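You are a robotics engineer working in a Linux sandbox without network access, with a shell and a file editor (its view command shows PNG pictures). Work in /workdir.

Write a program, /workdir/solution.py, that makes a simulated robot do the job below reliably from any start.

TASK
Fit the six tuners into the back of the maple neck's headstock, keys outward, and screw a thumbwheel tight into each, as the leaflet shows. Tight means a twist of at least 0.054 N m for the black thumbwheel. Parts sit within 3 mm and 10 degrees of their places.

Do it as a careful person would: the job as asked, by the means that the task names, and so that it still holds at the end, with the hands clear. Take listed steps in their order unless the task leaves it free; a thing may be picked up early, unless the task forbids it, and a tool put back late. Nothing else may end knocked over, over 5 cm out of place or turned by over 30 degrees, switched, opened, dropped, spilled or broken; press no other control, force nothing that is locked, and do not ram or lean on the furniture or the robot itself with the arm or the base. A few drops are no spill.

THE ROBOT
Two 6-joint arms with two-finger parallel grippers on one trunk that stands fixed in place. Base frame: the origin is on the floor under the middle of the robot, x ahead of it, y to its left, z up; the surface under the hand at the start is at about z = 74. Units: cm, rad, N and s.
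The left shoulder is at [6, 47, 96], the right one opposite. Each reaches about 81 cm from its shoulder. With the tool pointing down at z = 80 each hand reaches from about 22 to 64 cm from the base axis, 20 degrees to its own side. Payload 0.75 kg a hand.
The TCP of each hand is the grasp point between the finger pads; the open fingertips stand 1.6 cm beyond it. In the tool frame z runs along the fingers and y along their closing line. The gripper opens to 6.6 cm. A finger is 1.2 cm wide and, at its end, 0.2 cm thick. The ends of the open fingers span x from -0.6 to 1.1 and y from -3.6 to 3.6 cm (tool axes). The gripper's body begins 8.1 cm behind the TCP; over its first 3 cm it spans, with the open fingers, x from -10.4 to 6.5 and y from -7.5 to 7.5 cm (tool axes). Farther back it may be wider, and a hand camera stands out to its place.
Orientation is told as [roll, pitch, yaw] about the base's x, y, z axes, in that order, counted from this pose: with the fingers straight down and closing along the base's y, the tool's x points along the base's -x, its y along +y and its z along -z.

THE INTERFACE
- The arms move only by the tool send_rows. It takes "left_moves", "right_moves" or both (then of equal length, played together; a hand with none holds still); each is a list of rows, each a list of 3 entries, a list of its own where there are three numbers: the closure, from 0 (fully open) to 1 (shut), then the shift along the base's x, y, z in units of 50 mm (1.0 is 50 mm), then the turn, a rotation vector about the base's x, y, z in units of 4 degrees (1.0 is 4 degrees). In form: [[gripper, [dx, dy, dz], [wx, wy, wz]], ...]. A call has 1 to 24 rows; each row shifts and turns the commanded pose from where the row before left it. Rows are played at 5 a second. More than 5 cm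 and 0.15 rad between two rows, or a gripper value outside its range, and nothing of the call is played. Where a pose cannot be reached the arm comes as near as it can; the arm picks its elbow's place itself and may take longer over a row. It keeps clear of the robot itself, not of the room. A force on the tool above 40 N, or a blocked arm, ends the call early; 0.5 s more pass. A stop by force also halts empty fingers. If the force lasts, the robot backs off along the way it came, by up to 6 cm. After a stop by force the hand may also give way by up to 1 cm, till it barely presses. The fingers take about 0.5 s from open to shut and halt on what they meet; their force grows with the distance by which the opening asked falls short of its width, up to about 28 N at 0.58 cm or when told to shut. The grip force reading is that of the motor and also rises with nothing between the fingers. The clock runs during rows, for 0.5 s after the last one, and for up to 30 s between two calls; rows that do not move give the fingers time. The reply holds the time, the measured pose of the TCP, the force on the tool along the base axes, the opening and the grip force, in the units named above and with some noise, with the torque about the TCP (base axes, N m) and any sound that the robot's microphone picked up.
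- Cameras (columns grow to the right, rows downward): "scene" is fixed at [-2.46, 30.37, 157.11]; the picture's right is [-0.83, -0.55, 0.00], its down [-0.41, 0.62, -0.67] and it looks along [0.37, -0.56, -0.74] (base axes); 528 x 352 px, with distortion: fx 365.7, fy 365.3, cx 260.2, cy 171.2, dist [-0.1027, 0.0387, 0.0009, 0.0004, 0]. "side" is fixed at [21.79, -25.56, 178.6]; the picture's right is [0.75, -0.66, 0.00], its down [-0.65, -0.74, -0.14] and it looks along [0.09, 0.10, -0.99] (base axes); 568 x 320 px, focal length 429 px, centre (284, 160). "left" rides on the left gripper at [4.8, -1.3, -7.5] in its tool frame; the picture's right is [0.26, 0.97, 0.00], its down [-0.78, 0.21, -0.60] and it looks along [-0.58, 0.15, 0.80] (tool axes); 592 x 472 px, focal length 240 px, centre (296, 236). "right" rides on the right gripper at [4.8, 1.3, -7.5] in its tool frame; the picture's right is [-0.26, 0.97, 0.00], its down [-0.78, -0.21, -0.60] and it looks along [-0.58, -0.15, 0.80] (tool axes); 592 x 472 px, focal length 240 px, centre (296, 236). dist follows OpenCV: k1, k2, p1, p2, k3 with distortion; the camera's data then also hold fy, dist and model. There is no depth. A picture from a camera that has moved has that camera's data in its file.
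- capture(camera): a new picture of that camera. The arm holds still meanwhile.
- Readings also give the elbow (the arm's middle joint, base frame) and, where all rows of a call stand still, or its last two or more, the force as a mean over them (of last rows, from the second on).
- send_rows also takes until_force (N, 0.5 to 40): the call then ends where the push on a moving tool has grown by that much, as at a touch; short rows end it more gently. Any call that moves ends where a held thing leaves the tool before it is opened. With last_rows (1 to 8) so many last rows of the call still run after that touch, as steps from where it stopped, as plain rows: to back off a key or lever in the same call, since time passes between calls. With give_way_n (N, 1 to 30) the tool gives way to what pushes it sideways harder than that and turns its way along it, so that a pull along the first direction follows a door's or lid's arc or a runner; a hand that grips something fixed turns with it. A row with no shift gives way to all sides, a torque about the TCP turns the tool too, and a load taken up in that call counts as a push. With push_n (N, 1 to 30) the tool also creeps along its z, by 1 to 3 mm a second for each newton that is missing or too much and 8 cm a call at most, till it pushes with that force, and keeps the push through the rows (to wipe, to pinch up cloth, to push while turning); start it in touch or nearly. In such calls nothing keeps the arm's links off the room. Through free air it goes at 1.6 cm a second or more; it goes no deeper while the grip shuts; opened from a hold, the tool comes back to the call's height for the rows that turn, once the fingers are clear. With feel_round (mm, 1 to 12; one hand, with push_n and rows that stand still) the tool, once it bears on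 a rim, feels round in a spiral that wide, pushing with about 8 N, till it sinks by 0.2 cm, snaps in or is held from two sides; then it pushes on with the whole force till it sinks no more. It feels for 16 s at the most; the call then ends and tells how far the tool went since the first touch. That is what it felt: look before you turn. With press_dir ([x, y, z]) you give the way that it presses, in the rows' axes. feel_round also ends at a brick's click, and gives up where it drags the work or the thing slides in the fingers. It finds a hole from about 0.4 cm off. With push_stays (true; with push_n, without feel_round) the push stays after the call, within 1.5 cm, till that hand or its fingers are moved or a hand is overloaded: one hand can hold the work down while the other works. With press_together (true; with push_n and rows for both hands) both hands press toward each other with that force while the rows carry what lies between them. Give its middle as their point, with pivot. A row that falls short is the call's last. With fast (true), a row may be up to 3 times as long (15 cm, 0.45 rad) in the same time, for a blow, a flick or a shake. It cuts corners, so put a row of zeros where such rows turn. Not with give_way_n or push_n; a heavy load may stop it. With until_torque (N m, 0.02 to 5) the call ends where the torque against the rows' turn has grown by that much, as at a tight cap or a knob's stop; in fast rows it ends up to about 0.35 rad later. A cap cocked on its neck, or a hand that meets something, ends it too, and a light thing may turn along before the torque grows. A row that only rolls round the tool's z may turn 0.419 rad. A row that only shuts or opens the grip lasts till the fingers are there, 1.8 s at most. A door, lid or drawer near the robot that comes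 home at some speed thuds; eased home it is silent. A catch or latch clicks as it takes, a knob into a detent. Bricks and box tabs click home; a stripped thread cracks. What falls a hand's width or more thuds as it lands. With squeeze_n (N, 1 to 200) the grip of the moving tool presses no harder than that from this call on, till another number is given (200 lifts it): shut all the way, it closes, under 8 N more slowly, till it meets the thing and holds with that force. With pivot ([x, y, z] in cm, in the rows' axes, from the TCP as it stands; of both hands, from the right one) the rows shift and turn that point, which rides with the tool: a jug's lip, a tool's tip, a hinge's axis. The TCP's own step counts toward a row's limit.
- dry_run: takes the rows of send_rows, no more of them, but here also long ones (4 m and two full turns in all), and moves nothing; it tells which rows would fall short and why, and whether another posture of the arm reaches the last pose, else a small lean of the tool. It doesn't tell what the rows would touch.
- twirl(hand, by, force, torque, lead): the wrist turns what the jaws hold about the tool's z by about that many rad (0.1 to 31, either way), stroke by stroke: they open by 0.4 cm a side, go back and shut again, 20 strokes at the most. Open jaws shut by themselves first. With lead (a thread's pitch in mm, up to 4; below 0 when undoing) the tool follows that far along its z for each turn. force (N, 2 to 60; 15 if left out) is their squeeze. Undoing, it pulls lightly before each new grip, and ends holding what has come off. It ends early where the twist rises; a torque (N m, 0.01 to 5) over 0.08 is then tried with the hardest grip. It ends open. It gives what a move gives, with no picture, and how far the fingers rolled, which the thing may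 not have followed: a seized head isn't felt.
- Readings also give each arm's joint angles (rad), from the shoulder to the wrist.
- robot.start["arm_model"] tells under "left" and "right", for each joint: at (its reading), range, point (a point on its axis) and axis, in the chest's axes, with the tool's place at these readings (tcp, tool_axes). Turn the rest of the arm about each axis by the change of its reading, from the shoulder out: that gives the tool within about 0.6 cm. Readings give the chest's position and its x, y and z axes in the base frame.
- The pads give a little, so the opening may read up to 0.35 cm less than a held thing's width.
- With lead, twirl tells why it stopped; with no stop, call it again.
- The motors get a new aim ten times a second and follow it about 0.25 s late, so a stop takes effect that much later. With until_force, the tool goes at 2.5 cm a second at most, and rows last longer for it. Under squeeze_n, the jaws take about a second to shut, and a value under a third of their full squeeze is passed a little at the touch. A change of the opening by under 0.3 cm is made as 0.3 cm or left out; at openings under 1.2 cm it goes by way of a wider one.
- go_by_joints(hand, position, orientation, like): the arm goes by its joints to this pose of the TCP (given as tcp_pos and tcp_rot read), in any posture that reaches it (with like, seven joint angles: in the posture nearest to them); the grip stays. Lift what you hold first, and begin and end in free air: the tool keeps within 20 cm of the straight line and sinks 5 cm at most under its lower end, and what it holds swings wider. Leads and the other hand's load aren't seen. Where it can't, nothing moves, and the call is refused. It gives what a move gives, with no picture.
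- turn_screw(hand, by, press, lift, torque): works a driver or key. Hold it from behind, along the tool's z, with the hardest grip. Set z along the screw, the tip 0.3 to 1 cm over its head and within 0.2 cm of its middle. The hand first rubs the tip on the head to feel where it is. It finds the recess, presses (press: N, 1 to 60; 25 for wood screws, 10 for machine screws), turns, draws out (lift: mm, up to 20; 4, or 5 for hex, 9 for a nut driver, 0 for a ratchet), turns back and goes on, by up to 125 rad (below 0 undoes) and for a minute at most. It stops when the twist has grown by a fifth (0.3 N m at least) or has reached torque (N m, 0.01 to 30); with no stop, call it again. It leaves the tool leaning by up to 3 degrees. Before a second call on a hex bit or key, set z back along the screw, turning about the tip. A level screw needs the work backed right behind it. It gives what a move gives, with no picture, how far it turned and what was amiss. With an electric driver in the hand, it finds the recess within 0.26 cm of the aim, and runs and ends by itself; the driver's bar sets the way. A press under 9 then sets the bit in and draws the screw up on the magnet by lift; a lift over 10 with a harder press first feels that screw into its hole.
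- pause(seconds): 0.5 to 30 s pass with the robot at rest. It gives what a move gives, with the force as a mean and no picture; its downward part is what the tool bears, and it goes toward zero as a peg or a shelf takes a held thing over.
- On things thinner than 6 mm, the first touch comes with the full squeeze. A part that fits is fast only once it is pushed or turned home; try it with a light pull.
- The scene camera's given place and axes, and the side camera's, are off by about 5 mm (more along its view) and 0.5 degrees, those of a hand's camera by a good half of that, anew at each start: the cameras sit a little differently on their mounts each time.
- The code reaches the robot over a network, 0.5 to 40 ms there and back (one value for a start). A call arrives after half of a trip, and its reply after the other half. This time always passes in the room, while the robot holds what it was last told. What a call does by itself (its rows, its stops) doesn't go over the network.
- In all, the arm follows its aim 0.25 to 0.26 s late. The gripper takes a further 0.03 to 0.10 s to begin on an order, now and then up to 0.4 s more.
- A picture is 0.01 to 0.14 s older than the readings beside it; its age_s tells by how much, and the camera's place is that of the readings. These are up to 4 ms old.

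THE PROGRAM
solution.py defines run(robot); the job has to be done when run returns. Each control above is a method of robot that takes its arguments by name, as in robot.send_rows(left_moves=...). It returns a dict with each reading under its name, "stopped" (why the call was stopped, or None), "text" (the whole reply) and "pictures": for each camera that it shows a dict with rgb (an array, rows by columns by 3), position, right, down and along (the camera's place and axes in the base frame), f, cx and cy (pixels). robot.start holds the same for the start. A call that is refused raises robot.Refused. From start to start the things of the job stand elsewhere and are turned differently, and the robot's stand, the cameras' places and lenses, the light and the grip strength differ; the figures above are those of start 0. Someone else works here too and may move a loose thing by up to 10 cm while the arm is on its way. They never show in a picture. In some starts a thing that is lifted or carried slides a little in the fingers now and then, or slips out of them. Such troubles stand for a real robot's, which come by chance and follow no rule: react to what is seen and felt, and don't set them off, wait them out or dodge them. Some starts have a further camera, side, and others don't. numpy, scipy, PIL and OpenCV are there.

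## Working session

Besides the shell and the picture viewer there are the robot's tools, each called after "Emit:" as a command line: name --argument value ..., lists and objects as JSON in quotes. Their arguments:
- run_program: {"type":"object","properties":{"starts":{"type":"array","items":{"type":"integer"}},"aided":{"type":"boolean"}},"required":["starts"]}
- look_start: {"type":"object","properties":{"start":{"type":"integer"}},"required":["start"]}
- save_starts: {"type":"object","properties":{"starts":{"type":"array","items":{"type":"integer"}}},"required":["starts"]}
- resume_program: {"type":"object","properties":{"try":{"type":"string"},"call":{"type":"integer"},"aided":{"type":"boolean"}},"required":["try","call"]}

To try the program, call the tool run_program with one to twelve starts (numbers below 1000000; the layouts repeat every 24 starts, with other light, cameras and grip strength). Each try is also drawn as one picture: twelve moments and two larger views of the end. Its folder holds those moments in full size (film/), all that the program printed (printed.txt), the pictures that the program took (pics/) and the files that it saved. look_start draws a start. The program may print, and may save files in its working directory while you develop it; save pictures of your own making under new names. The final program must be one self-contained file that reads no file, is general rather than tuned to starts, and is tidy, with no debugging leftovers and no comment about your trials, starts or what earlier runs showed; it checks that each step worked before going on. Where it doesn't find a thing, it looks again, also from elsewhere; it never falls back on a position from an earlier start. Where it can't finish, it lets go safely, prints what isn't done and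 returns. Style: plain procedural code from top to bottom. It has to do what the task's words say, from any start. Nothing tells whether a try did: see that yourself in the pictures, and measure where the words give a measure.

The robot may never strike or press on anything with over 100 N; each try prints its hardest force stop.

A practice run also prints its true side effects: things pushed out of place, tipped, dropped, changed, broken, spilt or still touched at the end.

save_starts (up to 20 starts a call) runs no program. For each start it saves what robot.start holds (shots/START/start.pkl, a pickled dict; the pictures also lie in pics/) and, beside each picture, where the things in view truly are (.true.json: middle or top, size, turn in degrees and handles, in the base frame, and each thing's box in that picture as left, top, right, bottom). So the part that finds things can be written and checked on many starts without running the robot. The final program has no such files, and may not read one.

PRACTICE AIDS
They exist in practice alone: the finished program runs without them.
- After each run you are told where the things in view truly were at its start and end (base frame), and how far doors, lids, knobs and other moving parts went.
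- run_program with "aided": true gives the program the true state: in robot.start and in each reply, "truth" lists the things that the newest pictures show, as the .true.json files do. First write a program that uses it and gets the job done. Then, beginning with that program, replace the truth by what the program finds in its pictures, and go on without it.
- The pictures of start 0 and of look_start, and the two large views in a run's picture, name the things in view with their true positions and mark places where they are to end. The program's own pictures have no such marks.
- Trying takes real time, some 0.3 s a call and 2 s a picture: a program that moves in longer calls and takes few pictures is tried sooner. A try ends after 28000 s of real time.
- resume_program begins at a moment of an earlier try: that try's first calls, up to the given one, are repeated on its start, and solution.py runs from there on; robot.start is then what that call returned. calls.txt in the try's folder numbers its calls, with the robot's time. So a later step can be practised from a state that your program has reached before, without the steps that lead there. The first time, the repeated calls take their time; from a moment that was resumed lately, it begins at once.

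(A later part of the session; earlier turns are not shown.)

```bash
cd /workdir; grep -v "^     [wtb]" runs/030_start2/out.txt | cut -c1-210 | head -50
```

```text
[20 23s c2] find_headstock: [64.66 -4.65 78.6 ] yaw 0.0 d[0.36 0.35 0.  ] err[ -6.23  12.02 -21.11  25.81   0.69  29.06]
[44 50s c17] survey: [[48.4, -26.7, 75.6], [51.4, -0.4, 77.2]]
MARK 000000 turns[0 0 0 0 0 0] 44
[50 77s c2] inspect: t*[54.79 -5.5  77.08] y-80 t2 s0.61 |true[0.11 0.09 0.08] y-80 t0 n=12
[64 97s c0] take: True w2.38 h45 l64 s1 open2.43 t[54.75 -5.45 80.06] y-81 t2 s0.00 |true[0.04 0.05 0.1 ] y-82 t1
[65 97s c0] check_hold: True open2.43 at[ 0.9  -0.33  0.36] hold[-0.18 -0.3   0.96] z[-0.56  0.8  -0.23] t[54.88 -5.43 80.18] y-80 t12 s0.00 |true[0.04 0.15 0.32] y-82 t1
[68 104s c0] check_hold: True open2.43 at[ 0.94 -0.38  0.35] hold[-0.26 -0.32  0.99] z[-0.56  0.79 -0.24] t[ 47.11 -39.73  77.74] y-80 t12 s0.00 |true[-0.09  0.34  0.26] y-82 t1
[68 104s c0] carry: t[ 47.16 -39.65  76.55] y-80 t12 s0.00 h45 l64 s1
[73 111s c0] lay_down: t[ 47.28 -39.59  76.63] y-80 t12 s1.00 |true[ 0.24  1.8  -0.44] y-175 t90
[73 111s c4] next_step: MARK 000000 turns[0 0 0 0 0 0]
[81 125s c0] inspect: None n=11
[117 166s c14] survey: [[51.7, -0.4, 77.2], [48.7, -26.7, 75.6]]
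[117 166s c17] next_step: MARK 000000 turns[0 0 0 0 0 0]
[123 192s c2] inspect: t*[53.82 -0.11 77.14] y-80 t1 s0.74 |true[0.08 0.12 0.06] y-80 t0 n=12
[136 210s c0] take: True w2.38 h45 l62 s-1 open2.42 t[53.74 -0.09 80.18] y-79 t1 s0.00 |true[0.06 0.19 0.12] y-81 t1
[137 210s c0] check_hold: True open2.42 at[ 1.13 -0.31  0.34] hold[-0.39  0.02  1.15] z[-0.51  0.72 -0.48] t[53.75 -0.16 80.15] y-79 t1 s0.00 |true[0.05 0.25 0.13] y-81 t1
[139 214s c0] check_hold: True open2.42 at[ 1.08 -0.32  0.38] hold[-0.39 -0.    1.12] z[-0.49  0.7  -0.51] t[44.1  -5.24 77.61] y-79 t3 s0.00 |true[-0.02  0.21  0.02] y-81 t1
[139 214s c0] carry: t[44.16 -5.15 76.55] y-79 t1 s0.00 h45 l62 s-1
[145 222s c0] lay_down: t[44.2  -5.06 76.57] y-79 t1 s1.00 |true[-0.5   0.54 -0.7 ] y-171 t90
[145 222s c6] next_step: MARK 000000 turns[0 0 0 0 0 0]
[153 237s c0] inspect: None n=11
[189 278s c15] survey: [[51.7, -0.4, 77.2], [48.7, -26.7, 75.6]]
[189 278s c19] next_step: MARK 000000 turns[0 0 0 0 0 0]
[195 312s c2] inspect: t[ 47.33 -36.84  75.46] y-173 t90 s0.73 |true[-0.1   0.06  0.02] y-175 t90 n=12
[210 338s c0] take: True w1.85 h-75 l40 flip s-8 open1.74 t[ 47.23 -36.64  76.7 ] y-172 t90 s0.00 |true[-0.11  0.06 -0.  ] y-173 t90
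[211 338s c0] check_hold: True open1.74 at[ 0.53 -0.05  0.72] hold[ 0.21 -0.05  0.87] z[-0.76  0.01 -0.65] t[ 47.29 -36.7   76.68] y-171 t89 s0.00 |true[-0.16  0.12  0.04] y-173 t90
[214 345s c0] check_hold: True open1.74 at[ 0.56 -0.03  0.67] hold[ 0.16 -0.03  0.85] z[-0.77  0.01 -0.64] t[54.94 -5.69 80.54] y-80 t1 s0.00 |true[-0.04  0.21  0.07] y-81 t1
[214 345s c0] carry: t*[54.79 -5.5  77.08] y-80 t0 s0.00 h99 l50 s-0
[220 362s c0] feel_for_hole: t[54.64 -5.81 77.1 ] y-80 t2 s0.00 |true[-0.04  0.19  0.15] y-81 t2
[220 362s c0] insert: True off[-0.15 -0.31  0.03] t[54.64 -5.81 77.1 ] y-80 t2 s0.00 |true[-0.04  0.19  0.15] y-81 t2
[231 378s c3] inspect: t*[54.69 -5.59 77.08] y-81 t2 s0.75 |true[-0.01  0.11  0.07] y-81 t0 n=12
[231 378s c17] next_step: MARK 000000 turns[0 0 0 0 0 0]
[237 392s c0] inspect: None n=11
[237 392s c4] next_step: MARK 000000 turns[0 0 0 0 0 0]
[243 401s c2] inspect: t*[54.66 -5.61 77.16] y-81 t1 s0.78 |true[0.02 0.13 0.02] y-81 t0 n=12
[243 401s c4] next_step: MARK 000000 turns[0 0 0 0 0 0]
[249 414s c0] inspect: None n=11
[249 414s c4] next_step: MARK 000000 turns[0 0 0 0 0 0]
```

```bash
cd /workdir; grep -v "^     [wtb]" runs/030_start7/out.txt | cut -c1-200 | head -42
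```

```text
[20 25s c2] find_headstock: [64.24 -5.14 78.6 ] yaw -0.0 d[-0.06 -0.14  0.  ] err[  2.26   5.46  -6.08 -15.23  17.81  51.27]
[44 52s c17] survey: [[47.7, -27.1, 75.6], [49.0, -6.4, 77.2]]
MARK 000000 turns[0 0 0 0 0 0] 44
[50 80s c1] inspect: t*[ 51.73 -12.04  77.15] y-85 t2 s0.78 |true[-0.01 -0.03  0.03] y-85 t0 n=12
[58 94s c0] take: True w2.38 h40 l59 s1 open2.45 t[ 51.61 -12.07  79.86] y-85 t1 s0.00 |true[ 0.22 -0.1   0.13] y-84 t2
[59 94s c0] check_hold: True open2.45 at[ 1.11 -0.24 -0.05] hold[-0.39  0.17  1.06] z[-0.55  0.78 -0.29] t[ 51.25 -12.35  80.  ] y-84 t15 s0.00 |true[0.74 0.3  0.35] y-84 t2
[61 100s c0] check_hold: True open2.45 at[ 1.06 -0.27  0.14] hold[-0.42  0.23  1.  ] z[-0.5   0.7  -0.51] t[ 42.37 -40.09  77.78] y-84 t2 s0.00 |true[0.47 0.13 0.03] y-84 t2
[63 104s c0] check_hold: True open2.45 at[ 1.06 -0.27  0.05] hold[-0.46  0.27  0.95] z[-0.51  0.71 -0.49] t[ 42.31 -40.06  78.14] y-83 t16 s0.00 |true[ 0.5   0.13 -0.06] y-83 t14
[63 104s c1] carry: t[ 42.24 -40.14  76.53] y-84 t15 s0.00 h42 l44 s2
[68 110s c0] lay_down: t[ 42.43 -40.15  76.61] y-84 t15 s1.00 |true[-0.15 -0.4  -0.87] y-107 t64
[68 110s c4] next_step: MARK 000000 turns[0 0 0 0 0 0]
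[76 124s c2] inspect: t[ 41.95 -39.57  75.23] y-108 t63 s0.76 |true[ 0.11 -0.08  0.02] y-107 t64 n=12
[76 124s c0] plan_push: [ 46.61 -40.42  74.85] [-4.83  1.29  0.  ] h0 l0 s0
[82 140s c4] next_step: MARK 000000 turns[0 0 0 0 0 0]
[89 153s c2] inspect: t*[51.31 -6.58 77.04] y-85 t5 s0.65 |true[-0.02 -0.02  0.03] y-85 t0 n=12
[89 153s c3] next_step: MARK 000000 turns[0 0 0 0 0 0]
[95 166s c2] inspect: t*[50.86 -1.06 77.1 ] y-85 t2 s0.71 |true[-0.04 -0.02  0.07] y-85 t0 n=12
[110 187s c0] take: True w2.38 h41 l59 s1 open2.45 t[50.71 -1.12 79.81] y-85 t2 s0.00 |true[ 0.13 -0.06  0.18] y-84 t2
[111 187s c0] check_hold: True open2.45 at[ 0.96 -0.29  0.22] hold[-0.38  0.13  0.94] z[-0.5   0.69 -0.53] t[50.63 -1.22 79.95] y-84 t2 s0.00 |true[0.19 0.06 0.03] y-84 t2
[115 192s c0] check_hold: True open2.45 at[ 1.01 -0.3   0.16] hold[-0.43  0.17  0.96] z[-0.5   0.69 -0.52] t[67.01 -1.31 82.07] y-90 t1 s0.00 |true[0.29 0.18 0.06] y-90 t0
[115 192s c0] carry: t*[66.94 -1.14 78.6 ] y-90 t0 s0.00 hole2 h36 l58 s3
[122 212s c0] feel_for_hole: t[67.37 -0.83 79.52] y-90 t2 s0.00 |true[-0.2  -0.12 -0.38] y-91 t15
[123 225s c0] feel_for_hole: t[67.41 -0.82 79.5 ] y-90 t3 s0.00 |true[-0.24 -0.14 -0.38] y-92 t16
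[124 237s c0] feel_for_hole: t[67.39 -0.87 79.47] y-90 t4 s0.00 |true[-0.23 -0.19 -0.36] y-92 t16
[125 250s c0] feel_for_hole: t[67.28 -0.85 79.31] y-90 t4 s0.00 |true[-0.12 -0.41 -0.2 ] y-98 t12
[125 250s c0] insert: True off[0.34 0.29 0.71] t[67.28 -0.85 79.31] y-90 t4 s0.00 |true[-0.12 -0.41 -0.2 ] y-98 t12
[136 264s c1] review: 2 head[64.24 -5.14] true[array([64.24, -5.14])] n=12 None
[136 264s c5] next_step: MARK 000000 turns[0 0 0 0 0 0]
[142 274s c0] inspect: None n=11
[178 314s c11] survey: [[49.2, -6.6, 77.2], [48.2, -27.1, 75.6]]
[178 314s c13] next_step: MARK 000000 turns[0 0 0 0 0 0]
[184 335s c1] inspect: t*[51.35 -6.55 77.07] y-85 t2 s0.75 |true[-0.04 -0.01  0.09] y-85 t0 n=11
[195 352s c0] take: True w2.38 h40 l59 s-0 open2.45 t[51.25 -6.59 79.81] y-86 t1 s0.00 |true[0.07 0.03 0.18] y-84 t2
[196 352s c0] check_hold: True open2.45 at[ 1.12 -0.26 -0.08] hold[-0.45  0.2   1.04] z[-0.55  0.78 -0.31] t[50.9  -6.87 79.99] y-85 t14 s0.00 |true[0.57 0.44 0.33] y-84 t2
[198 356s c0] check_hold: True open2.45 at[ 0.99 -0.25  0.1 ] hold[-0.48  0.31  0.85] z[-0.47  0.64 -0.61] t[40.84  4.98 77.81] y-85 t6 s0.00 |true[ 0.23  0.04 -0.17] y-84 t2
[202 365s c0] check_hold: True open2.41 at[ 0.95 -0.23  0.01] hold[-0.48  0.35  0.78] z[-0.48  0.65 -0.59] t[40.73  4.89 78.1 ] y-85 t16 s0.00 |true[ 0.36 -0.09 -0.24] y-88 t20
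[202 365s c1] carry: t[40.74  4.86 76.54] y-85 t14 s0.00 h41 l38 s2
[207 372s c0] lay_down: t[40.82  5.08 76.79] y-85 t13 s1.00 |true[-0.05 -0.22 -1.07] y-124 t64
[207 372s c4] next_step: MARK 000000 turns[0 0 0 0 0 0]
[213 382s c0] inspect: None n=10
[249 421s c13] survey: [[49.2, -6.4, 77.2], [48.0, -27.1, 75.6]]
[249 421s c15] next_step: MARK 000000 turns[0 0 0 0 0 0]
```

```bash
cd /workdir; ls; ls src; wc -l src/*.py; cat b.sh sm.sh rs.py ed.py
```

```text
b.sh
e1.py
e10.py
e11.py
e12.py
e13.py
e2.py
e3.py
e4.py
e5.py
e6.py
e7.py
e8.py
e9.py
ed.py
lib0.py
lib1.py
lib1_old.py
list.py
mk.py
mod0.py
mont.py
o1.txt
o2.txt
off.py
p1.py
p2.py
p3.py
p4.py
pics
rs.py
runs
sh.py
sheet.py
shots
sight.pkl
sm.sh
sol.py
solution.py
src
src_v1
src_v2
start0
t1.py
t10.py
t11.py
t2.py
t20.py
t21.py
t22.py
t23.py
t24.py
t25.py
t26.py
t27.py
t28.py
t29.py
t3.py
t30.py
t31.py
t32.py
t33.py
t34.py
t4.py
t40.py
t41.py
t42.py
t43.py
t44.py
t45.py
t46.py
t47.py
t48.py
t49.py
t5.py
t50.py
t51.py
t52.py
t53.py
t54.py
t55.py
t56.py
t57.py
t58.py
t6.py
t60.py
t61.py
t62.py
t63.py
t7.py
t8.py
t9.py
v
vis0.py
a_head.py
b_arm.py
c_cam.py
d_parts.py
e_find.py
f_plan.py
g_look.py
h_work.py
x1.py
x2.py
x3.py
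x4.py
x5.py
x6.py
x7.py
x8.py
x9.py
z_dev.py
   73 src/a_head.py
  280 src/b_arm.py
  232 src/c_cam.py
   98 src/d_parts.py
  284 src/e_find.py
  202 src/f_plan.py
  111 src/g_look.py
  345 src/h_work.py
   27 src/x1.py
   11 src/x2.py
    9 src/x3.py
   23 src/x4.py
   11 src/x5.py
    6 src/x6.py
   14 src/x7.py
   21 src/x8.py
   30 src/x9.py
   90 src/z_dev.py
 1867 total
#!/bin/bash
# b.sh exp: dev build
cd /workdir/src; cat [a-h]_*.py z_dev.py $1.py > ../solution.py; cat [a-h]_*.py > ../sol.py
#!/bin/bash
# short log
grep -v "^     [wtb]\|^        w\|check_hold: True\|plan_strokes\|carry: [tbw]" runs/$1/out.txt | sed -E 's/ c[0-9]+\]/]/; s/head\[.*n=[0-9]+//; s/s0.00 //; s/next_step: //; s/turns\[.*//; s/ +/ /g; s/the commanded pose.*//' | awk '/MARK/{printf " => %s\n",$NF;next}{printf "%s%s",(NR>1&&p?"\n   ":""),substr($0,1,'${2:-135}');p=1;next}' | grep -v '^ *$'
# rs.py run call exp : dev build that resumes from a mark or any logged call
import sys,pickle,zlib,base64,os,sol
L=pickle.load(open(f'runs/{sys.argv[1]}/log.pkl','rb'));M=[e for e in L if e['kind']=='mark'];n=int(sys.argv[2])
e=[e for e in M if e['n']==n]
if e: e=e[0]
else:
    print([e['n'] for e in M])
    e=dict(n=n,arm=[e for e in L if e['n']==n][-1]['arm'],bench=[e for e in L if e['n']<=n and e.get('bench')][-1]['bench'],d=M[0]['d'])
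os.system(f'./b.sh {sys.argv[3]}')
open('solution.py','a').write('\nBLOB=%r\n'%base64.b64encode(zlib.compress(pickle.dumps(e))))
def sub(f,a,b,n=1):
    s=open('src/'+f).read(); assert s.count(a)>=1,(f,a); open('src/'+f,'w').write(s.replace(a,b) if n==0 else s.replace(a,b,n))
def func(f,name,new):
    import re
    s=open('src/'+f).read(); m=re.search(r'^def '+name+r'\(.*?(?=\n\n\n|\Z)',s,re.S|re.M); assert m,name
    open('src/'+f,'w').write(s[:m.start()]+new.strip('\n')+('\n' if m.end()==len(s) else '')+s[m.end():])
```

```bash
cd /workdir; cat src/a_head.py src/b_arm.py
```

```text
"""Fit six tuners into a guitar headstock and screw a thumbwheel tight into each.

The right arm does the work, leaning its hand where the headstock lies beyond its
upright reach. Everything is found with the right hand's camera. Lengths are in cm.
"""
from types import SimpleNamespace

import cv2
import numpy as np
from scipy import ndimage
from scipy.optimize import least_squares
from scipy.spatial.transform import Rotation

UP = np.array([0.0, 0.0, 1.0])
TOOL_DOWN = np.diag([-1.0, 1.0, -1.0])

# The arm: links, joint limits, and the lever from each joint to the fingertips.
ELBOW_OFFSET, UPPER_ARM, FOREARM, HAND = 5.955, 30.0, 30.0, 19.97
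REACH = 60.2
JOINT_MIN = np.array([-2.9, -1.7, 0.1, -2.95, -1.75, -2.95])
JOINT_MAX = np.array([2.9, 1.22, 3.0, 2.95, 2.1, 2.95])
JOINT_LEVER = np.array([60, 60, 35, 12, 21, 3])

# The hand. Its poses are those of the pinch point, just inside the fingertips.
PINCH = np.array([0.3, 0.0, 1.2])
FULL_OPENING = 6.6
# Sections of a finger in the tool frame: z, least x, greatest x, thickness.
FINGER = np.array([[1.62, -0.19, 0.79, 0.4], [-0.9, -1.12, 1.3, 1.46], [-3.2, -2.0, 1.95, 2.0],
                   [-4.4, -2.45, 3.0, 2.1], [-6.2, -2.8, 3.0, 2.1]])
# Grids of x, y and z that outline the rest: rail, camera (twice), rear bracket (twice) and motor.
HAND_BODY = (((-2.3, 2.5), np.linspace(-7.5, 7.5, 7), (-8.1,)), ((5.7,), (0.3, 2.3), (-7.4,)),
             ((6.5,), (0.3, 2.3), (-8.5,)), ((-10.4,), (-3, -1, 1, 3), (-9.8,)),
             ((-12,), (-3, -1, 1, 3), (-12.3,)), ((-4, 3.3), (-3, 0, 3), (-10.5, -14, -18)))

# The headstock, in its own frame: x across, y toward the tip, z up from its back.
TABLE_Z = 74.0
FACE_Z = TABLE_Z + 4.6
POST_HOLES = np.array([[2.7 * side, 4.0 * k, 0] for side in (1, -1) for k in (-1, 0, 1)])
PIN_HOLES = POST_HOLES + np.outer(np.sign(POST_HOLES[:, 0]), [0.8, 0, 0]) + [0, 1.05, 0]
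ALL_HOLES = np.vstack([POST_HOLES, PIN_HOLES])
HOLE_RADII = np.repeat([0.493, 0.17], 6)
WALL_Y = -56
# Boxes in the same frame, as middle, half size and the level of the top: the table, the headstock,
# the neck, its cradle's board and two pairs of cheeks, the leaflet, the next bench's tools and the wall.
FIXTURES = (((0, 0), (99, 99), TABLE_Z), ((0, 0.8), (4.4, 8.8), FACE_Z), ((0, -33), (2.7, 25), FACE_Z + 0.3),
            ((0, -24), (4.4, 33), TABLE_Z + 1), ((0, -16.7), (4, 1.8), TABLE_Z + 3.8),
            ((0, -53), (4.5, 3), TABLE_Z + 3.8), ((34, 0), (20, 60), 105), ((0, 39), (60, 20), FACE_Z + 1.5),
            ((0, WALL_Y - 20), (99, 20), 200))
STAND_X, STAND_Z = 19, 84.5

# The blocks that the parts come in: half length and width, and the level of the top.
BLOCKS = (((8.25, 4), TABLE_Z + 3.2), ((6.6, 4), TABLE_Z + 1.6))
KINDS = ["treble", "bass", "wheel"]
COUNTS = {"treble": 3, "bass": 3, "wheel": 6}
# The leaflet's order, far side first; on each side the hole farthest from the arm comes first.
ORDER = (2, 1, 0, 5, 4, 3)

# Heights of a thumbwheel's middle over its tuner's seat: the stem entered, and screwed home.
WHEEL_ENTERED, WHEEL_HOME = 1.7, 1.4
# Its thread is three turns long; fingers that turn on past the stop slip at over twice the twist asked for.
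NEAR_STOP, PAST_STOP = 2.4, 3.7

# Choosing grips: the most lean in degrees, how much wider than a part the fingers open.
MOST_LEAN = 67
TAKE_GAP, RELEASE_GAP, STROKE_GAP = 1.2, 0.7, 1.1
STOPOVER_COST = 3
PUSH_LENGTH = 5
MOST_SETBACKS = 14
SQUEEZE = {"treble": 200, "bass": 200, "wheel": 18}

# Views of one place, as swing from the arm's own heading, lean and distance.
CALIBRATION_VIEWS = ((0, 0, 13), (-40, 20, 13), (-42, 45, 14), (0, 45, 14), (45, 45, 14), (40, 15, 14), (0, 25, 20))
CLOSE_VIEWS = ((42, 25, 13), (0, -5, 13), (-42, 25, 13))


# ---------------------------------------------------------------- geometry

def turn(vector):
    return cv2.Rodrigues(np.asarray(vector, float))[0]


def turn_vector(rot):
    return Rotation.from_matrix(rot).as_rotvec()


def about_y(angle):
    return turn([0, angle, 0])


def about_z(angle):
    return turn([0, 0, angle])


def unit(vectors):
    return vectors / np.linalg.norm(vectors, axis=-1, keepdims=True)


def leaning(heading, lean, flipped=False):
    """Tool axes that lean toward a heading (degrees), the camera underneath unless flipped."""
    rot = about_z(np.radians(heading)) @ about_y(-np.radians(lean)) @ TOOL_DOWN
    return rot @ about_z(np.pi) if flipped else rot


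def finger_sections(opening):
    """The corners of both fingers, section by section, about the pinch point."""
    return np.array([[[[x, side * (opening / 2 + y), z] for x, y in ((a, 0), (a, thick), (b, thick), (b, 0))]
                      for z, a, b, thick in FINGER] for side in (-1, 1)]) - PINCH


def hand_points():
    """Points on the shut hand about the pinch point, and which way along y each goes as it opens."""
    sections = finger_sections(0)
    rings = [sections[:, k] + share * (sections[:, k + 1] - sections[:, k])
             for k, count in enumerate((6, 3, 1, 1)) for share in np.arange(count) / count]
    fingers = np.concatenate(rings, 1)
    body = np.array([[x, y, z] for xs, ys, zs in HAND_BODY for x in xs for y in ys for z in zs]) - PINCH
    return np.vstack([*fingers, body]), np.repeat([-1, 1, 0], [fingers.shape[1]] * 2 + [len(body)])


HAND_POINTS, HAND_SIDES = hand_points()


# ---------------------------------------------------------------- the arm

def forward(arm, q):
    """The pinch point, the tool axes and the Jacobian at these joint angles."""
    rot, point = np.eye(3), arm.shoulder
    axes, points = [], []
    links = ([0, 0, 0], [ELBOW_OFFSET, 0, UPPER_ARM], [0, 0, FOREARM], [0, 0, 0], [0, 0, HAND], PINCH)
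    for angle, axis, link in zip(q, (2, 1, 1, 2, 1, 2), links):
        axes.append(rot[:, axis])
        points.append(point)
        rot = rot @ (about_z(angle) if axis == 2 else about_y(angle))
        point = point + rot @ link
    return point, rot, np.vstack([np.cross(axes, point - np.array(points)).T, np.transpose(axes)])


def inverse(arm, point, rot, roll=0.0):
    """The joint angles for one pose or many, and the distance from shoulder to wrist.

    The elbow is up; of the wrist's two ways, it takes that with the forearm's roll nearer the given one.
    """
    wrist = point - rot @ (PINCH + HAND * UP) - arm.shoulder
    span, upper = np.linalg.norm(wrist, axis=-1), np.hypot(ELBOW_OFFSET, UPPER_ARM)
    crook = np.arctan2(ELBOW_OFFSET, UPPER_ARM)
    bend = np.arccos(np.clip((span ** 2 - upper ** 2 - FOREARM ** 2) / (2 * upper * FOREARM), -1, 1))
    rise = np.arctan2(FOREARM * np.sin(bend), upper + FOREARM * np.cos(bend))
    swing, pitch = np.arctan2(wrist[..., 1], wrist[..., 0]), np.arccos(wrist[..., 2] / span) - rise + bend
    forearm = Rotation.from_euler("ZY", np.stack([swing, pitch], -1).reshape(-1, 2)).as_matrix()
    m = np.swapaxes(forearm.reshape(rot.shape), -1, -2) @ rot
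    way = np.where(m[..., 0, 2] * np.cos(roll) + m[..., 1, 2] * np.sin(roll) < 0, -1, 1)
    q = [swing, pitch - bend - crook, bend + crook, np.arctan2(way * m[..., 1, 2], way * m[..., 0, 2]),
         way * np.arccos(np.clip(m[..., 2, 2], -1, 1)), np.arctan2(way * m[..., 2, 1], -way * m[..., 2, 0])]
    return np.stack(q, -1), span


def joint_path(arm, poses, roll):
    """The joint readings at which the hand truly has these poses, one after the other."""
    path = []
    for point, rot in poses:
        q = inverse(arm, point, rot, roll)[0]
        path.append(q - arm.joint_error)
        roll = q[3]
    return path


def room(arm, point, rot):
    """Roughly how many cm a pose lies within the arm's reach and its joints' limits, and off a straight wrist."""
    q, span = inverse(arm, point, rot)
    spare = np.minimum(q - arm.joint_error - JOINT_MIN, JOINT_MAX - q + arm.joint_error) * [20, 15, 20, 10, 10, 10]
    return np.min([REACH - span, spare.min(-1), 12 * (np.abs(q[..., 4]) - 0.08)], axis=0)


def note_reading(arm, reading):
    rot = Rotation.from_euler("xyz", reading["right_tcp_rot"]).as_matrix() @ TOOL_DOWN
    arm.reading = reading
    arm.q = inverse(arm, reading["right_tcp_pos"] + rot @ PINCH, rot, reading["right_joint angles"][4])[0]
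    arm.point, arm.rot, arm.jacobian = forward(arm, arm.q + arm.joint_error)
    arm.opening = reading["right_gripper_width"]


def tcp_pose(arm, q):
    point, rot, _ = forward(arm, q)
    return point - rot @ PINCH, rot


def softness(q):
    """Where each joint's aim lies from the joint at rest, and how far from there it starts to follow."""
    out = ELBOW_OFFSET * np.cos(q[1]) + UPPER_ARM * np.sin(q[1]) + FOREARM * np.sin(q[1] + q[2])
    return np.array([0, 2 - 0.56 * out, -6, 0, -1.5, 0]) / 1000, np.array([2.2, 5 + 0.32 * out, 3, 2, 2.5, 2.5]) / 1000


def go_by_joints(arm, q):
    """Go to nearby joint angles in free air. This sets the commanded pose afresh, which rows only ever shift."""
    aim = q + softness(q)[0]
    position, rot = tcp_pose(arm, aim)
    orientation = Rotation.from_matrix(rot @ TOOL_DOWN).as_euler("xyz")
    try:
        note_reading(arm, arm.robot.go_by_joints(hand="right", position=position.tolist(), orientation=orientation.tolist(),
                                                 like=np.insert(aim, 2, 0).tolist()))
    except arm.robot.Refused:
        return False
    arm.aim, arm.way, arm.doubt = aim, np.zeros(6), 0
    return True


def play(arm, aims, opening=None, **options):
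    """Send joint aims as rows, with one opening or one for each. False if the robot stopped."""
    if opening is None:
        opening = arm.asked_opening
    position, rot = tcp_pose(arm, arm.aim)
    rows = []
    for aim, width in zip(aims, np.broadcast_to(opening, len(aims))):
        next_position, next_rot = tcp_pose(arm, aim)
        shift, spin = next_position - position, turn_vector(next_rot @ rot.T)
        count = int(max(np.linalg.norm(shift) / 4.9, np.linalg.norm(spin) / 0.147)) + 1
        row = [float(1 - width / FULL_OPENING), (shift / count / 5).tolist(),
               (spin / count / np.radians(4)).tolist()]
        rows += [row] * count
        position, rot = next_position, next_rot
    arm.asked_opening = width
    for first in range(0, len(rows), 24):
        note_reading(arm, arm.robot.send_rows(right_moves=rows[first:first + 24], **options))
        arm.doubt += 0.025
        if arm.reading["stopped"] or "commanded pose" in arm.reading["text"]:
            arm.aim, arm.way, arm.doubt = arm.q, np.zeros(6), 1
            return False
    arm.aim = inverse(arm, position + rot @ PINCH, rot, arm.q[3])[0]
    if np.linalg.norm(tcp_pose(arm, arm.q)[0] - position) > 4:
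        arm.doubt = 1
        return False
    return True


def led(arm, path):
    """Aims that take up each joint's friction, lead it along a path, and then ease the shoulder."""
    aims, last, lead = [], arm.q, arm.aim - arm.q
    for q in path:
        sag, play_ = softness(q)
        moving = np.clip(np.abs(q - last) / 0.002, 0, 1)
        arm.way = np.where(moving > 0.5, np.sign(q - last), arm.way)
        before, lead = lead, lead + moving * (sag + play_ * np.sign(q - last) - lead)
        aims += [last + lead] * int(abs(lead[1] - before[1]) > 0.01 > abs(q[1] - last[1]) / 4) + [q + lead]
        last = q
    eased = aims[-1].copy()
    eased[1] = last[1] + sag[1]
    return aims + [aims[-1], eased]


def straight(arm, point, rot, step):
    spin = turn_vector(rot @ arm.rot.T)
    count = int(max(np.linalg.norm(point - arm.point) / step, np.linalg.norm(spin) / 0.12)) + 1
    return joint_path(arm, [(arm.point + share * (point - arm.point), turn(share * spin) @ arm.rot)
                            for share in np.arange(1, count + 1) / count], arm.q[3])


def glide(arm, point, rot=None, step=0.5):
    """A short straight move."""
    return play(arm, led(arm, straight(arm, point, arm.rot if rot is None else rot, step)))


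def travel(arm, point, rot, opening=None):
    """Go to a pose by way of the free air above the parts. False if the arm didn't get there."""
    floor = FACE_Z + (3.8 if arm.held is None else 7)
    if arm.doubt >= 1:
        if arm.point[2] < floor - 0.5:
            glide(arm, np.r_[arm.point[:2], floor + 0.5], step=1.5)
        go_by_joints(arm, arm.q)
    begin, end = (np.r_[p[:2], max(p[2], floor)] for p in (arm.point, point))
    path = straight(arm, begin, arm.rot, 1.5) if begin[2] > arm.point[2] else []
    kept = len(path)
    descent = joint_path(arm, [(p, rot) for p in np.linspace(point, end, int(np.ceil((end - point)[2] / 1.5)) + 1)], 0)
    first, last = path[-1] if path else arm.q, descent[-1]
    count = int(np.max(np.abs(last - first) / [0.07, 0.08, 0.14, 0.2, 0.13, 0.2])) + 2
    crossing = first[4] * last[4] < 0
    for share in np.arange(1, count + 1) / count:
        q = first + share * (last - first)
        here, axes, _ = forward(arm, q + arm.joint_error)
        dip = max(floor - here[2], FACE_Z + 3 - here[2] - (HAND_POINTS @ axes[2]).min(), 0)
        q = q - [0, dip / 45 * (share < 1), 0, 0, 0, 0]
        if not crossing or q[4] * np.sign(first[4]) > 0.08:
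            path.append(q)
        elif q[4] * np.sign(last[4]) > 0.08 or share == 1:
            if (path and not play(arm, led(arm, path))) or not go_by_joints(arm, q):
                return False
            path, kept, crossing = [q], 0, False
    aims = led(arm, path + descent[-2::-1])
    openings = [arm.asked_opening if k <= kept or opening is None else opening for k in range(len(aims))]
    return play(arm, aims, openings) and np.linalg.norm(point - arm.point) < 1.5


def nudge(arm, point, rot):
    """A fine step. The shoulder has the most friction, so it rests where the others can do the work."""
    weight = np.array([1, 1, 1, 3, 3, 3])
    jacobian = arm.jacobian * weight[:, None] * [1, 0, 1, 1, 1, 1]
    error = np.r_[point - arm.point, turn_vector(rot @ arm.rot.T)] * weight
    step = np.linalg.solve(jacobian.T @ jacobian + 0.3 * np.eye(6), jacobian.T @ error)
    if np.linalg.norm(error - jacobian @ step) > 0.08:
        return glide(arm, point, rot)
    sag, play_ = softness(arm.q)
    way = np.sign(step) * (np.abs(step) * JOINT_LEVER > 0.02)
    lead = arm.aim - arm.q + play_ * (way - arm.way) * np.abs(way) * 0.75
    lead[1] = arm.aim[1] - arm.q[1]
    arm.way = np.where(way == 0, arm.way, way)
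    return play(arm, [arm.q + lead + 0.9 * step * np.abs(way)] * 2)


def settle(arm, point, rot, across=0.08, upright=0.15, tries=6):
    """Nudge until the hand is within these distances of a place. False if the robot stopped."""
    for _ in range(tries):
        error = point - arm.point
        if np.linalg.norm(error[:2]) < across and abs(error[2]) < upright:
            break
        if not nudge(arm, point, rot):
            return False
    return True


def move_to(arm, point, rot, across=0.08, upright=0.15):
    """Glide to a pose and settle there. False if something is in the way."""
    return (glide(arm, point, rot) and np.linalg.norm(point - arm.point) < 1
            and settle(arm, point, rot, across, upright) and np.linalg.norm(point - arm.point) < 0.35 + upright)


def rise(arm, height):
    return glide(arm, arm.point + height * UP, step=0.7)


def relax(arm):
    """Stop pressing, so that the hand stays where it is when it opens."""
    arm.way = np.zeros(6)
    return play(arm, [arm.q + softness(arm.q)[0]] * 2)


def grip(arm, opening, **options):
    return play(arm, [arm.aim] * 2, opening, **options)


def take_arm(robot):
    """Park the left hand out of the way and take charge of the right arm."""
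    start = robot.start
    shoulder = np.add(start["arm_model"]["right"]["point"][1], np.round(start["chest position"], 1))
    arm = SimpleNamespace(robot=robot, shoulder=shoulder, joint_error=np.zeros(6), way=np.zeros(6),
                          asked_opening=FULL_OPENING, doubt=1, held=None, wall=-np.inf)
    note_reading(arm, start)
    arm.aim = arm.q
    picture = start["pictures"]["right"]
    arm.given_mount = ((picture["position"] - arm.point) @ arm.rot, arm.rot.T @ camera_axes(picture))
    arm.mount = arm.given_mount
    shift = (np.array([28, 30, 108]) - start["left_tcp_pos"]) / 5
    count = int(np.linalg.norm(shift) / 0.9) + 1
    robot.send_rows(left_moves=[[0, (shift / count).tolist(), [0, 0, 0]]] * count)
    return arm
```

```bash
cd /workdir; cat src/c_cam.py src/d_parts.py
```

```text
# ---------------------------------------------------------------- the hand's camera

def camera_axes(picture):
    axes = np.transpose([picture["right"], picture["down"], picture["along"]])
    return Rotation.from_matrix(axes).as_matrix()


def place_view(arm, view):
    """Work out where the camera was, and which pixels the fingers leave free."""
    view.point, view.rot, _ = forward(arm, view.q + arm.joint_error)
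    view.position, view.axes = view.point + view.rot @ arm.mount[0], view.rot @ arm.mount[1]
    free = np.zeros(view.rgb.shape[:2], np.uint8)
    free[:360] = 1
    sections = finger_sections(view.opening)
    for piece in np.concatenate([sections[:, :-1], sections[:, 1:]], 2).reshape(-1, 8, 3):
        pixels = project(view, view.point + piece @ view.rot.T)
        cv2.fillConvexPoly(free, cv2.convexHull(np.int32(pixels.round())), 0)
    view.free = np.float32(cv2.erode(free, np.ones((5, 5), np.uint8), borderValue=0))


def snap(arm):
    picture = arm.robot.capture(camera="right")["pictures"]["right"]
    rot = camera_axes(picture) @ arm.given_mount[1].T
    rgb = cv2.GaussianBlur(picture["rgb"].astype(np.float32), (0, 0), 0.6)
    view = SimpleNamespace(
        rgb=rgb, tone=np.log(rgb + 25), corners=None, focal=picture["f"], opening=arm.opening,
        centre=np.array([picture["cx"], picture["cy"]]) - 0.5,
        q=inverse(arm, picture["position"] - rot @ arm.given_mount[0], rot, arm.q[3])[0])
    place_view(arm, view)
    return view


def project(view, points):
    local = (points - view.position) @ view.axes
    return local[..., :2] / np.maximum(local[..., 2:], 0.1) * view.focal + view.centre


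def on_level(view, pixels, z):
    """Where the rays through pixels meet the level z."""
    flat = (np.asarray(pixels) - view.centre) / view.focal
    rays = np.concatenate([flat, np.ones(flat.shape[:-1] + (1,))], -1) @ view.axes.T
    return view.position + rays * (z - view.position[2]) / np.minimum(rays[..., 2:], -1e-3)


def sample(image, pixels):
    """The image's values at pixels, interpolated."""
    flat = np.float32(pixels).reshape(-1, pixels.shape[-2], 2)
    values = cv2.remap(image, flat, None, cv2.INTER_LINEAR, borderMode=cv2.BORDER_REPLICATE)
    return values.reshape(pixels.shape[:-1] + image.shape[2:])


def bearing(arm, point):
    return np.degrees(np.arctan2(*(point - arm.shoulder)[1::-1]))


def viewing_pose(arm, target, distance, heading, lean):
    """The least leaning pose in reach that shows a target in the picture's free upper half."""
    for more in range(0, 80, 4):
        rot = leaning(heading, min(lean + more, 48))
        ray = rot @ arm.mount[1] @ unit(np.array([0, -0.45, 1]))
        point = target - rot @ arm.mount[0] - ray * (distance + max(lean + more - 48, 0) / 2)
        point = point + ray * max(FACE_Z + 3.8 - point[2], 0) / ray[2]
        if room(arm, point, rot) > 0:
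            break
    return point, rot


def look_at(arm, target, distance, swing=0, lean=-5):
    """Take a picture of a place, from a heading that differs by swing from the arm's own."""
    for less in range(0, 90, 10):
        point, rot = viewing_pose(arm, target, distance, bearing(arm, target) + swing - less, lean)
        if point[1] + (HAND_POINTS @ rot[1]).min() > arm.wall + 2:
            break
    travel(arm, point, rot, FULL_OPENING)
    return snap(arm)


def finger_edges(opening):
    """Points on the fingers' outlines in the tool frame, and the edges' directions there."""
    near = np.array([0.768, opening / 2 + 0.009, 1.612]) - PINCH
    far = np.array([-0.173, opening / 2 + 0.009, 1.623]) - PINCH
    outer = near + [0, 0.38, 0]
    edges = ((far, near, 8), (far + [-1.274, 0.36, -3.5], far, 16), (outer, outer + [0.51, 1.06, -2.5], 16))
    points, ways = [], []
    for side in (-1, 1):
        for a, b, count in edges:
            points.append((a + (b - a) * np.linspace(0.12, 0.88, count)[:, None]) * [1, side, 1])
            ways.append(np.tile((b - a) * [side, 1, side], (count, 1)))
    return np.vstack(points), np.vstack(ways)


def rising_edges(gray, pixels, normals, reach):
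    """How far along each normal the steepest step from dark to light lies, and its strength."""
    steps = np.arange(-reach - 1.5, reach + 1.51, 0.25)
    values = sample(gray, pixels[:, None] + steps[:, None] * normals[:, None])
    slope = ndimage.gaussian_filter1d(values, 2, axis=1, order=1)
    rows, best = np.arange(len(pixels)), slope[:, 6:-6].argmax(1) + 6
    a, b, c = (slope[rows, best + k] for k in (-1, 0, 1))
    offset = steps[best] + 0.25 * np.clip(0.5 * (a - c) / np.minimum(a - 2 * b + c, -1e-6), -1, 1)
    return offset, b / (values[rows, best] + 10)


def calibrate_mount(arm, views):
    """Find where the camera truly sits from the outlines of the fingers."""
    mount, axes = arm.mount
    for reach in (14, 8, 4, 2, 2):
        seen = []
        for view in views:
            eye = SimpleNamespace(position=mount, axes=axes, focal=view.focal, centre=view.centre)
            points, ways = finger_edges(view.opening)
            pixels = project(eye, points)
            normals = unit(project(eye, points + 0.01 * ways) - pixels)[:, ::-1] * [1, -1]
            offset, strength = rising_edges(view.rgb.mean(2), pixels, normals, reach)
            good = strength > 0.012
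            seen.append((points[good], (pixels + offset[:, None] * normals)[good], normals[good]))
        points, pixels, normals = (np.vstack(part) for part in zip(*seen))

        def misfit(position):
            eye.position = position
            return np.r_[((project(eye, points) - pixels) * normals).sum(1), position - arm.given_mount[0]]

        mount = least_squares(misfit, mount, loss="soft_l1", f_scale=0.4).x
    arm.mount = arm.finger_mount = (mount, axes)


# ---------------------------------------------------------------- the headstock

def hole_rims(view):
    """The rims of the dark round holes in light wood, as rings of pixels."""
    red = np.ascontiguousarray(view.rgb[..., 0])
    around = cv2.morphologyEx(red, cv2.MORPH_CLOSE, np.ones((45, 45), np.uint8))
    angles = np.linspace(0, 2 * np.pi, 24, endpoint=False)
    circle, steps = np.c_[np.cos(angles), np.sin(angles)], np.arange(-2.5, 3.6, 0.25)
    rims = []
    for share in (0.45, 0.6, 0.72):
        count, labels, stats, middles = cv2.connectedComponentsWithStats(np.uint8(red < share * around))
        for k in range(1, count):
            x, y, w, h, area = stats[k]
            if not 4 <= area <= 2500 or min(x, y, red.shape[1] - x - w, red.shape[0] - y - h) < 3:
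                continue
            if any(np.linalg.norm(middles[k] - rim.mean(0)) < 3 + 0.3 * area ** 0.5 for rim in rims):
                continue
            spread = np.cov(np.nonzero(labels[y:y + h, x:x + w].T == k)) + np.eye(2) / 12
            variance, axes = np.linalg.eigh(spread)
            radii = 2 * np.sqrt(variance)
            if area < 0.85 * np.pi * radii.prod() or radii[0] < 0.25 * radii[1]:
                continue
            ring, normals = middles[k] + (circle * radii) @ axes.T, unit((circle / radii) @ axes.T)
            colours = sample(view.rgb, ring[:, None] + steps[:, None] * normals[:, None])
            r, g, b = colours[:, -1].T
            if np.mean((r > 1.15 * g) & (r > 1.5 * b)) < 0.9:
                continue
            rim = []
            for pixel, normal, values in zip(ring, normals, colours[..., 0]):
                half = (values.min() + values[-3:].mean()) / 2
                dark = np.nonzero(values < half)[0]
                if len(dark) and dark[-1] < len(steps) - 1:
                    j = dark[-1]
                    rim.append(pixel + normal * np.interp(half, values[j:j + 2], steps[j:j + 2]))
            if len(rim) > 20:
                rims.append(np.array(rim))
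    return rims


def circle_through(points):
    """Middle and radius of the level circle nearest to points."""
    flat = points[:, :2]
    a, b, c = np.linalg.lstsq(np.c_[2 * flat, np.ones(len(flat))], (flat ** 2).sum(1), rcond=None)[0]
    return np.array([a, b, np.sqrt(max(c + a * a + b * b, 0))])


def camera_over_headstock(view):
    """The camera's pose in the headstock's frame, from its pattern of holes; None if not seen."""
    rims = hole_rims(view)
    if len(rims) < 7:
        return None
    circles = np.array([circle_through(on_level(view, rim, FACE_Z)) for rim in rims])
    alike = np.abs(circles[:, 2:] / HOLE_RADII - 1) < 0.4
    guesses = []
    for yaw in np.radians(np.arange(-24, 25, 6)):
        pattern = (ALL_HOLES @ about_z(yaw).T)[:, :2]
        for k, j in zip(*np.nonzero(alike[:, :6])):
            origin = circles[k, :2] - pattern[j]
            gaps = np.linalg.norm(circles[:, None, :2] - origin - pattern, axis=2) + 9 * ~alike
            guesses.append((np.minimum(gaps.min(0), 1).sum(), yaw, origin, gaps))
    if not guesses:
        return None
    _, yaw, origin, gaps = min(guesses, key=lambda guess: guess[0])
    pairs = [(rims[gaps[:, j].argmin()], j) for j in range(12) if gaps[:, j].min() < 1]
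    if len(pairs) < 7 or sum(j < 6 for _, j in pairs) < 5:
        return None
    position, axes = (view.position - np.r_[origin, FACE_Z]) @ about_z(yaw), about_z(-yaw) @ view.axes
    eye = SimpleNamespace(focal=view.focal, centre=view.centre)

    def misfit(change):
        eye.position, eye.axes = position + change[:3], turn(change[3:]) @ axes
        return np.ravel([(circle_through(on_level(eye, rim, 0)) - np.r_[ALL_HOLES[j, :2], HOLE_RADII[j]])
                         * [1, 1, 0.3] * view.focal / np.linalg.norm(ALL_HOLES[j] - position) for rim, j in pairs])

    fit = least_squares(misfit, np.zeros(6), loss="soft_l1", f_scale=0.2)
    return (eye.position, eye.axes) if np.std(misfit(fit.x)) < 0.25 else None


def calibrate(arm, sightings):
    """Fit the joints' errors and the camera's tilt so that all sightings of the headstock agree.

    Returns the headstock's pose.
    """
    mount, axes = arm.finger_mount

    def misfit(x):
        errors = [x[:6] / 0.05, x[6:9] / 0.005, x[9:12] / 0.03, x[14:] / 0.01]
        for view, (position, rot) in sightings:
            point, tool, _ = forward(arm, view.q + x[:6])
            tool = tool @ turn(x[6:9])
            seen = np.r_[x[12:14], FACE_Z] + about_z(x[14]) @ position
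            errors += [(point + tool @ (mount + x[9:12]) - seen) / 0.05,
                       turn_vector(tool @ axes @ (about_z(x[14]) @ rot).T) / 0.003]
        return np.concatenate(errors)

    view, (position, _) = sightings[0]
    guess = np.r_[np.zeros(12), (view.position - position)[:2], 0]
    x = least_squares(misfit, guess, loss="soft_l1", f_scale=2).x
    arm.joint_error = x[:6]
    arm.mount = (turn(x[6:9]) @ (mount + x[9:12]), turn(x[6:9]) @ axes)
    arm.wall = x[13] + WALL_Y
    note_reading(arm, arm.reading)
    return SimpleNamespace(point=np.r_[x[12:14], FACE_Z], rot=about_z(x[14]))


# ---------------------------------------------------------------- the parts' shapes

def cone(*rings, middle=(0, 0)):
    """Corner points of a round piece along z, from pairs of radius and height."""
    angles = np.linspace(0, 2 * np.pi, 24, endpoint=False)
    return np.vstack([np.c_[middle[0] + r * np.cos(angles), middle[1] + r * np.sin(angles), np.full(24, z)]
                      for r, z in rings])


def rounded_box(low, high, radius):
    ways = np.array([way for way in np.ndindex(5, 5, 5) if way != (2, 2, 2)]) - 2.0
    ways = ways[(ways != 0).all(1) | (np.abs(ways).max(1) == 2)]
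    corners = [np.where(ways + tie > 0, np.subtract(high, radius), np.add(low, radius))
               for tie in np.array(list(np.ndindex(2, 2, 2))) - 0.5]
    return np.unique(np.vstack([corner + radius * unit(ways) for corner in corners]), axis=0)


def tuner_pieces(side):
    """Key, drum, gear box, collar, shaft, bushing, post and pin. The origin is the middle of the
    face that rests on the wood; z points to the dome, and y to the key on the treble side."""
    pieces = [rounded_box([-1.84, 2.3, 0.13], [-0.02, 3.9, 0.83], 0.32),
              cone((0.94, 0), (0.94, 1.02), (0.37, 1.4)),
              rounded_box([-1.32, -0.72, 0], [-0.6, 1.45, 0.92], 0.1),
              cone((0.37, 1.45), (0.37, 1.7), middle=(-0.93, 0.48))[:, [0, 2, 1]],
              cone((0.19, 1.7), (0.19, 2.3), middle=(-0.93, 0.48))[:, [0, 2, 1]],
              cone((0.47, 0), (0.47, -0.87)),
              cone((0.26, 0), (0.26, -2.55)),
              cone((0.12, 0), (0.12, -0.37), middle=(-1.03, 0.82))]
    return [piece * [1, side, 1] for piece in pieces]


PIECES = {"treble": tuner_pieces(1), "bass": tuner_pieces(-1),
          "wheel": [cone((0.93, 0.14), (0.93, 0.75), (0.85, 0.8)), cone((0.19, 0.14), (0.19, -0.8))]}
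# The directions of their own that point upward when parts lie loose.
TUNER_RESTS = [(0.987, 0.163, 0), (0.92, 0.115, 0.39), (-0.965, -0.26, 0), (-0.93, -0.28, 0.25),
               (0.07, -0.13, -0.99), (0.5, 0.045, -0.865), (-0.49, -0.21, -0.84), (0.35, 0.935, 0),
               (0, -0.63, 0.78)]
# Height and tilt of a tuner that hangs in a hole on its pin or its bushing.
TUNER_HUNG = [(0.55, 0.3), (0.9, 0)]
RESTS = {"treble": TUNER_RESTS, "bass": TUNER_RESTS, "wheel": [(0, 0, 1), (1, 0, 0), (0.76, 0, 0.65), (0, 0, -1)]}
STOPOVER_RESTS = {"treble": TUNER_RESTS[0:3:2], "bass": TUNER_RESTS[0:3:2], "wheel": RESTS["wheel"][1:3]}


def new_part(kind, point, rot, sunk=False, score=0.0):
    """A part at a pose; a sunk one has its post or stem hidden in a hole."""
    return SimpleNamespace(kind=kind, point=np.array(point, float), rot=rot, sunk=sunk, score=score, hole=None)


def shown_pieces(part):
    return PIECES[part.kind][:(1 if part.kind == "wheel" else 5) if part.sunk else None]


def middle_of(part):
    return part.point + part.rot @ [0, 0, 0.45]


def resting(kind, up, level):
    """A part that lies on a level with this direction of its own upward."""
    up = unit(np.multiply(up, [1, -1 if kind == "bass" else 1, 1.0]))
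    rot = Rotation.align_vectors([UP], [up])[0].as_matrix()
    return new_part(kind, [0, 0, level - (np.vstack(PIECES[kind]) @ up).min()], rot)


def across(along):
    """Two axes square to a direction, and that direction, as columns."""
    along = unit(along)
    right = unit(np.cross(along, np.eye(3)[np.abs(along).argmin()]))
    return np.transpose([right, np.cross(along, right), along])


def outline(pieces, eye, spacing):
    """Points on the outline of convex pieces as seen from an eye, and their outward normals."""
    axes = across(-eye)

    def flat(points):
        local = (points - eye) @ axes
        return local[:, :2] / local[:, 2:] * np.linalg.norm(eye)

    hulls, points, normals, owners = [], [], [], []
    for k, piece in enumerate(pieces):
        corners = piece[cv2.convexHull(np.float32(flat(piece)), returnPoints=False)[:, 0]]
        corners = np.vstack([corners, corners[:1]])
        hulls.append(flat(corners))
        lengths = np.r_[0, np.cumsum(np.linalg.norm(np.diff(hulls[k], axis=0), axis=1))]
        marks = np.arange(spacing / 2, lengths[-1], spacing)
        edge = np.searchsorted(lengths, marks) - 1
        ways = corners[edge + 1] - corners[edge]
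        points.append(corners[edge] + ways * ((marks - lengths[edge]) / np.diff(lengths)[edge])[:, None])
        normals.append(unit(np.cross(ways, points[k] - eye)))
        owners += [k] * len(marks)
    points, normals, owners = np.vstack(points), np.vstack(normals), np.array(owners)
    beside, free = flat(points + 0.12 * normals), np.ones(len(points), bool)
    for k, hull in enumerate(hulls):
        ways, gaps = np.diff(hull, axis=0), beside[:, None] - hull[:-1]
        free &= (owners == k) | (ways[:, 0] * gaps[..., 1] < ways[:, 1] * gaps[..., 0]).any(1)
    return points[free], normals[free]
```

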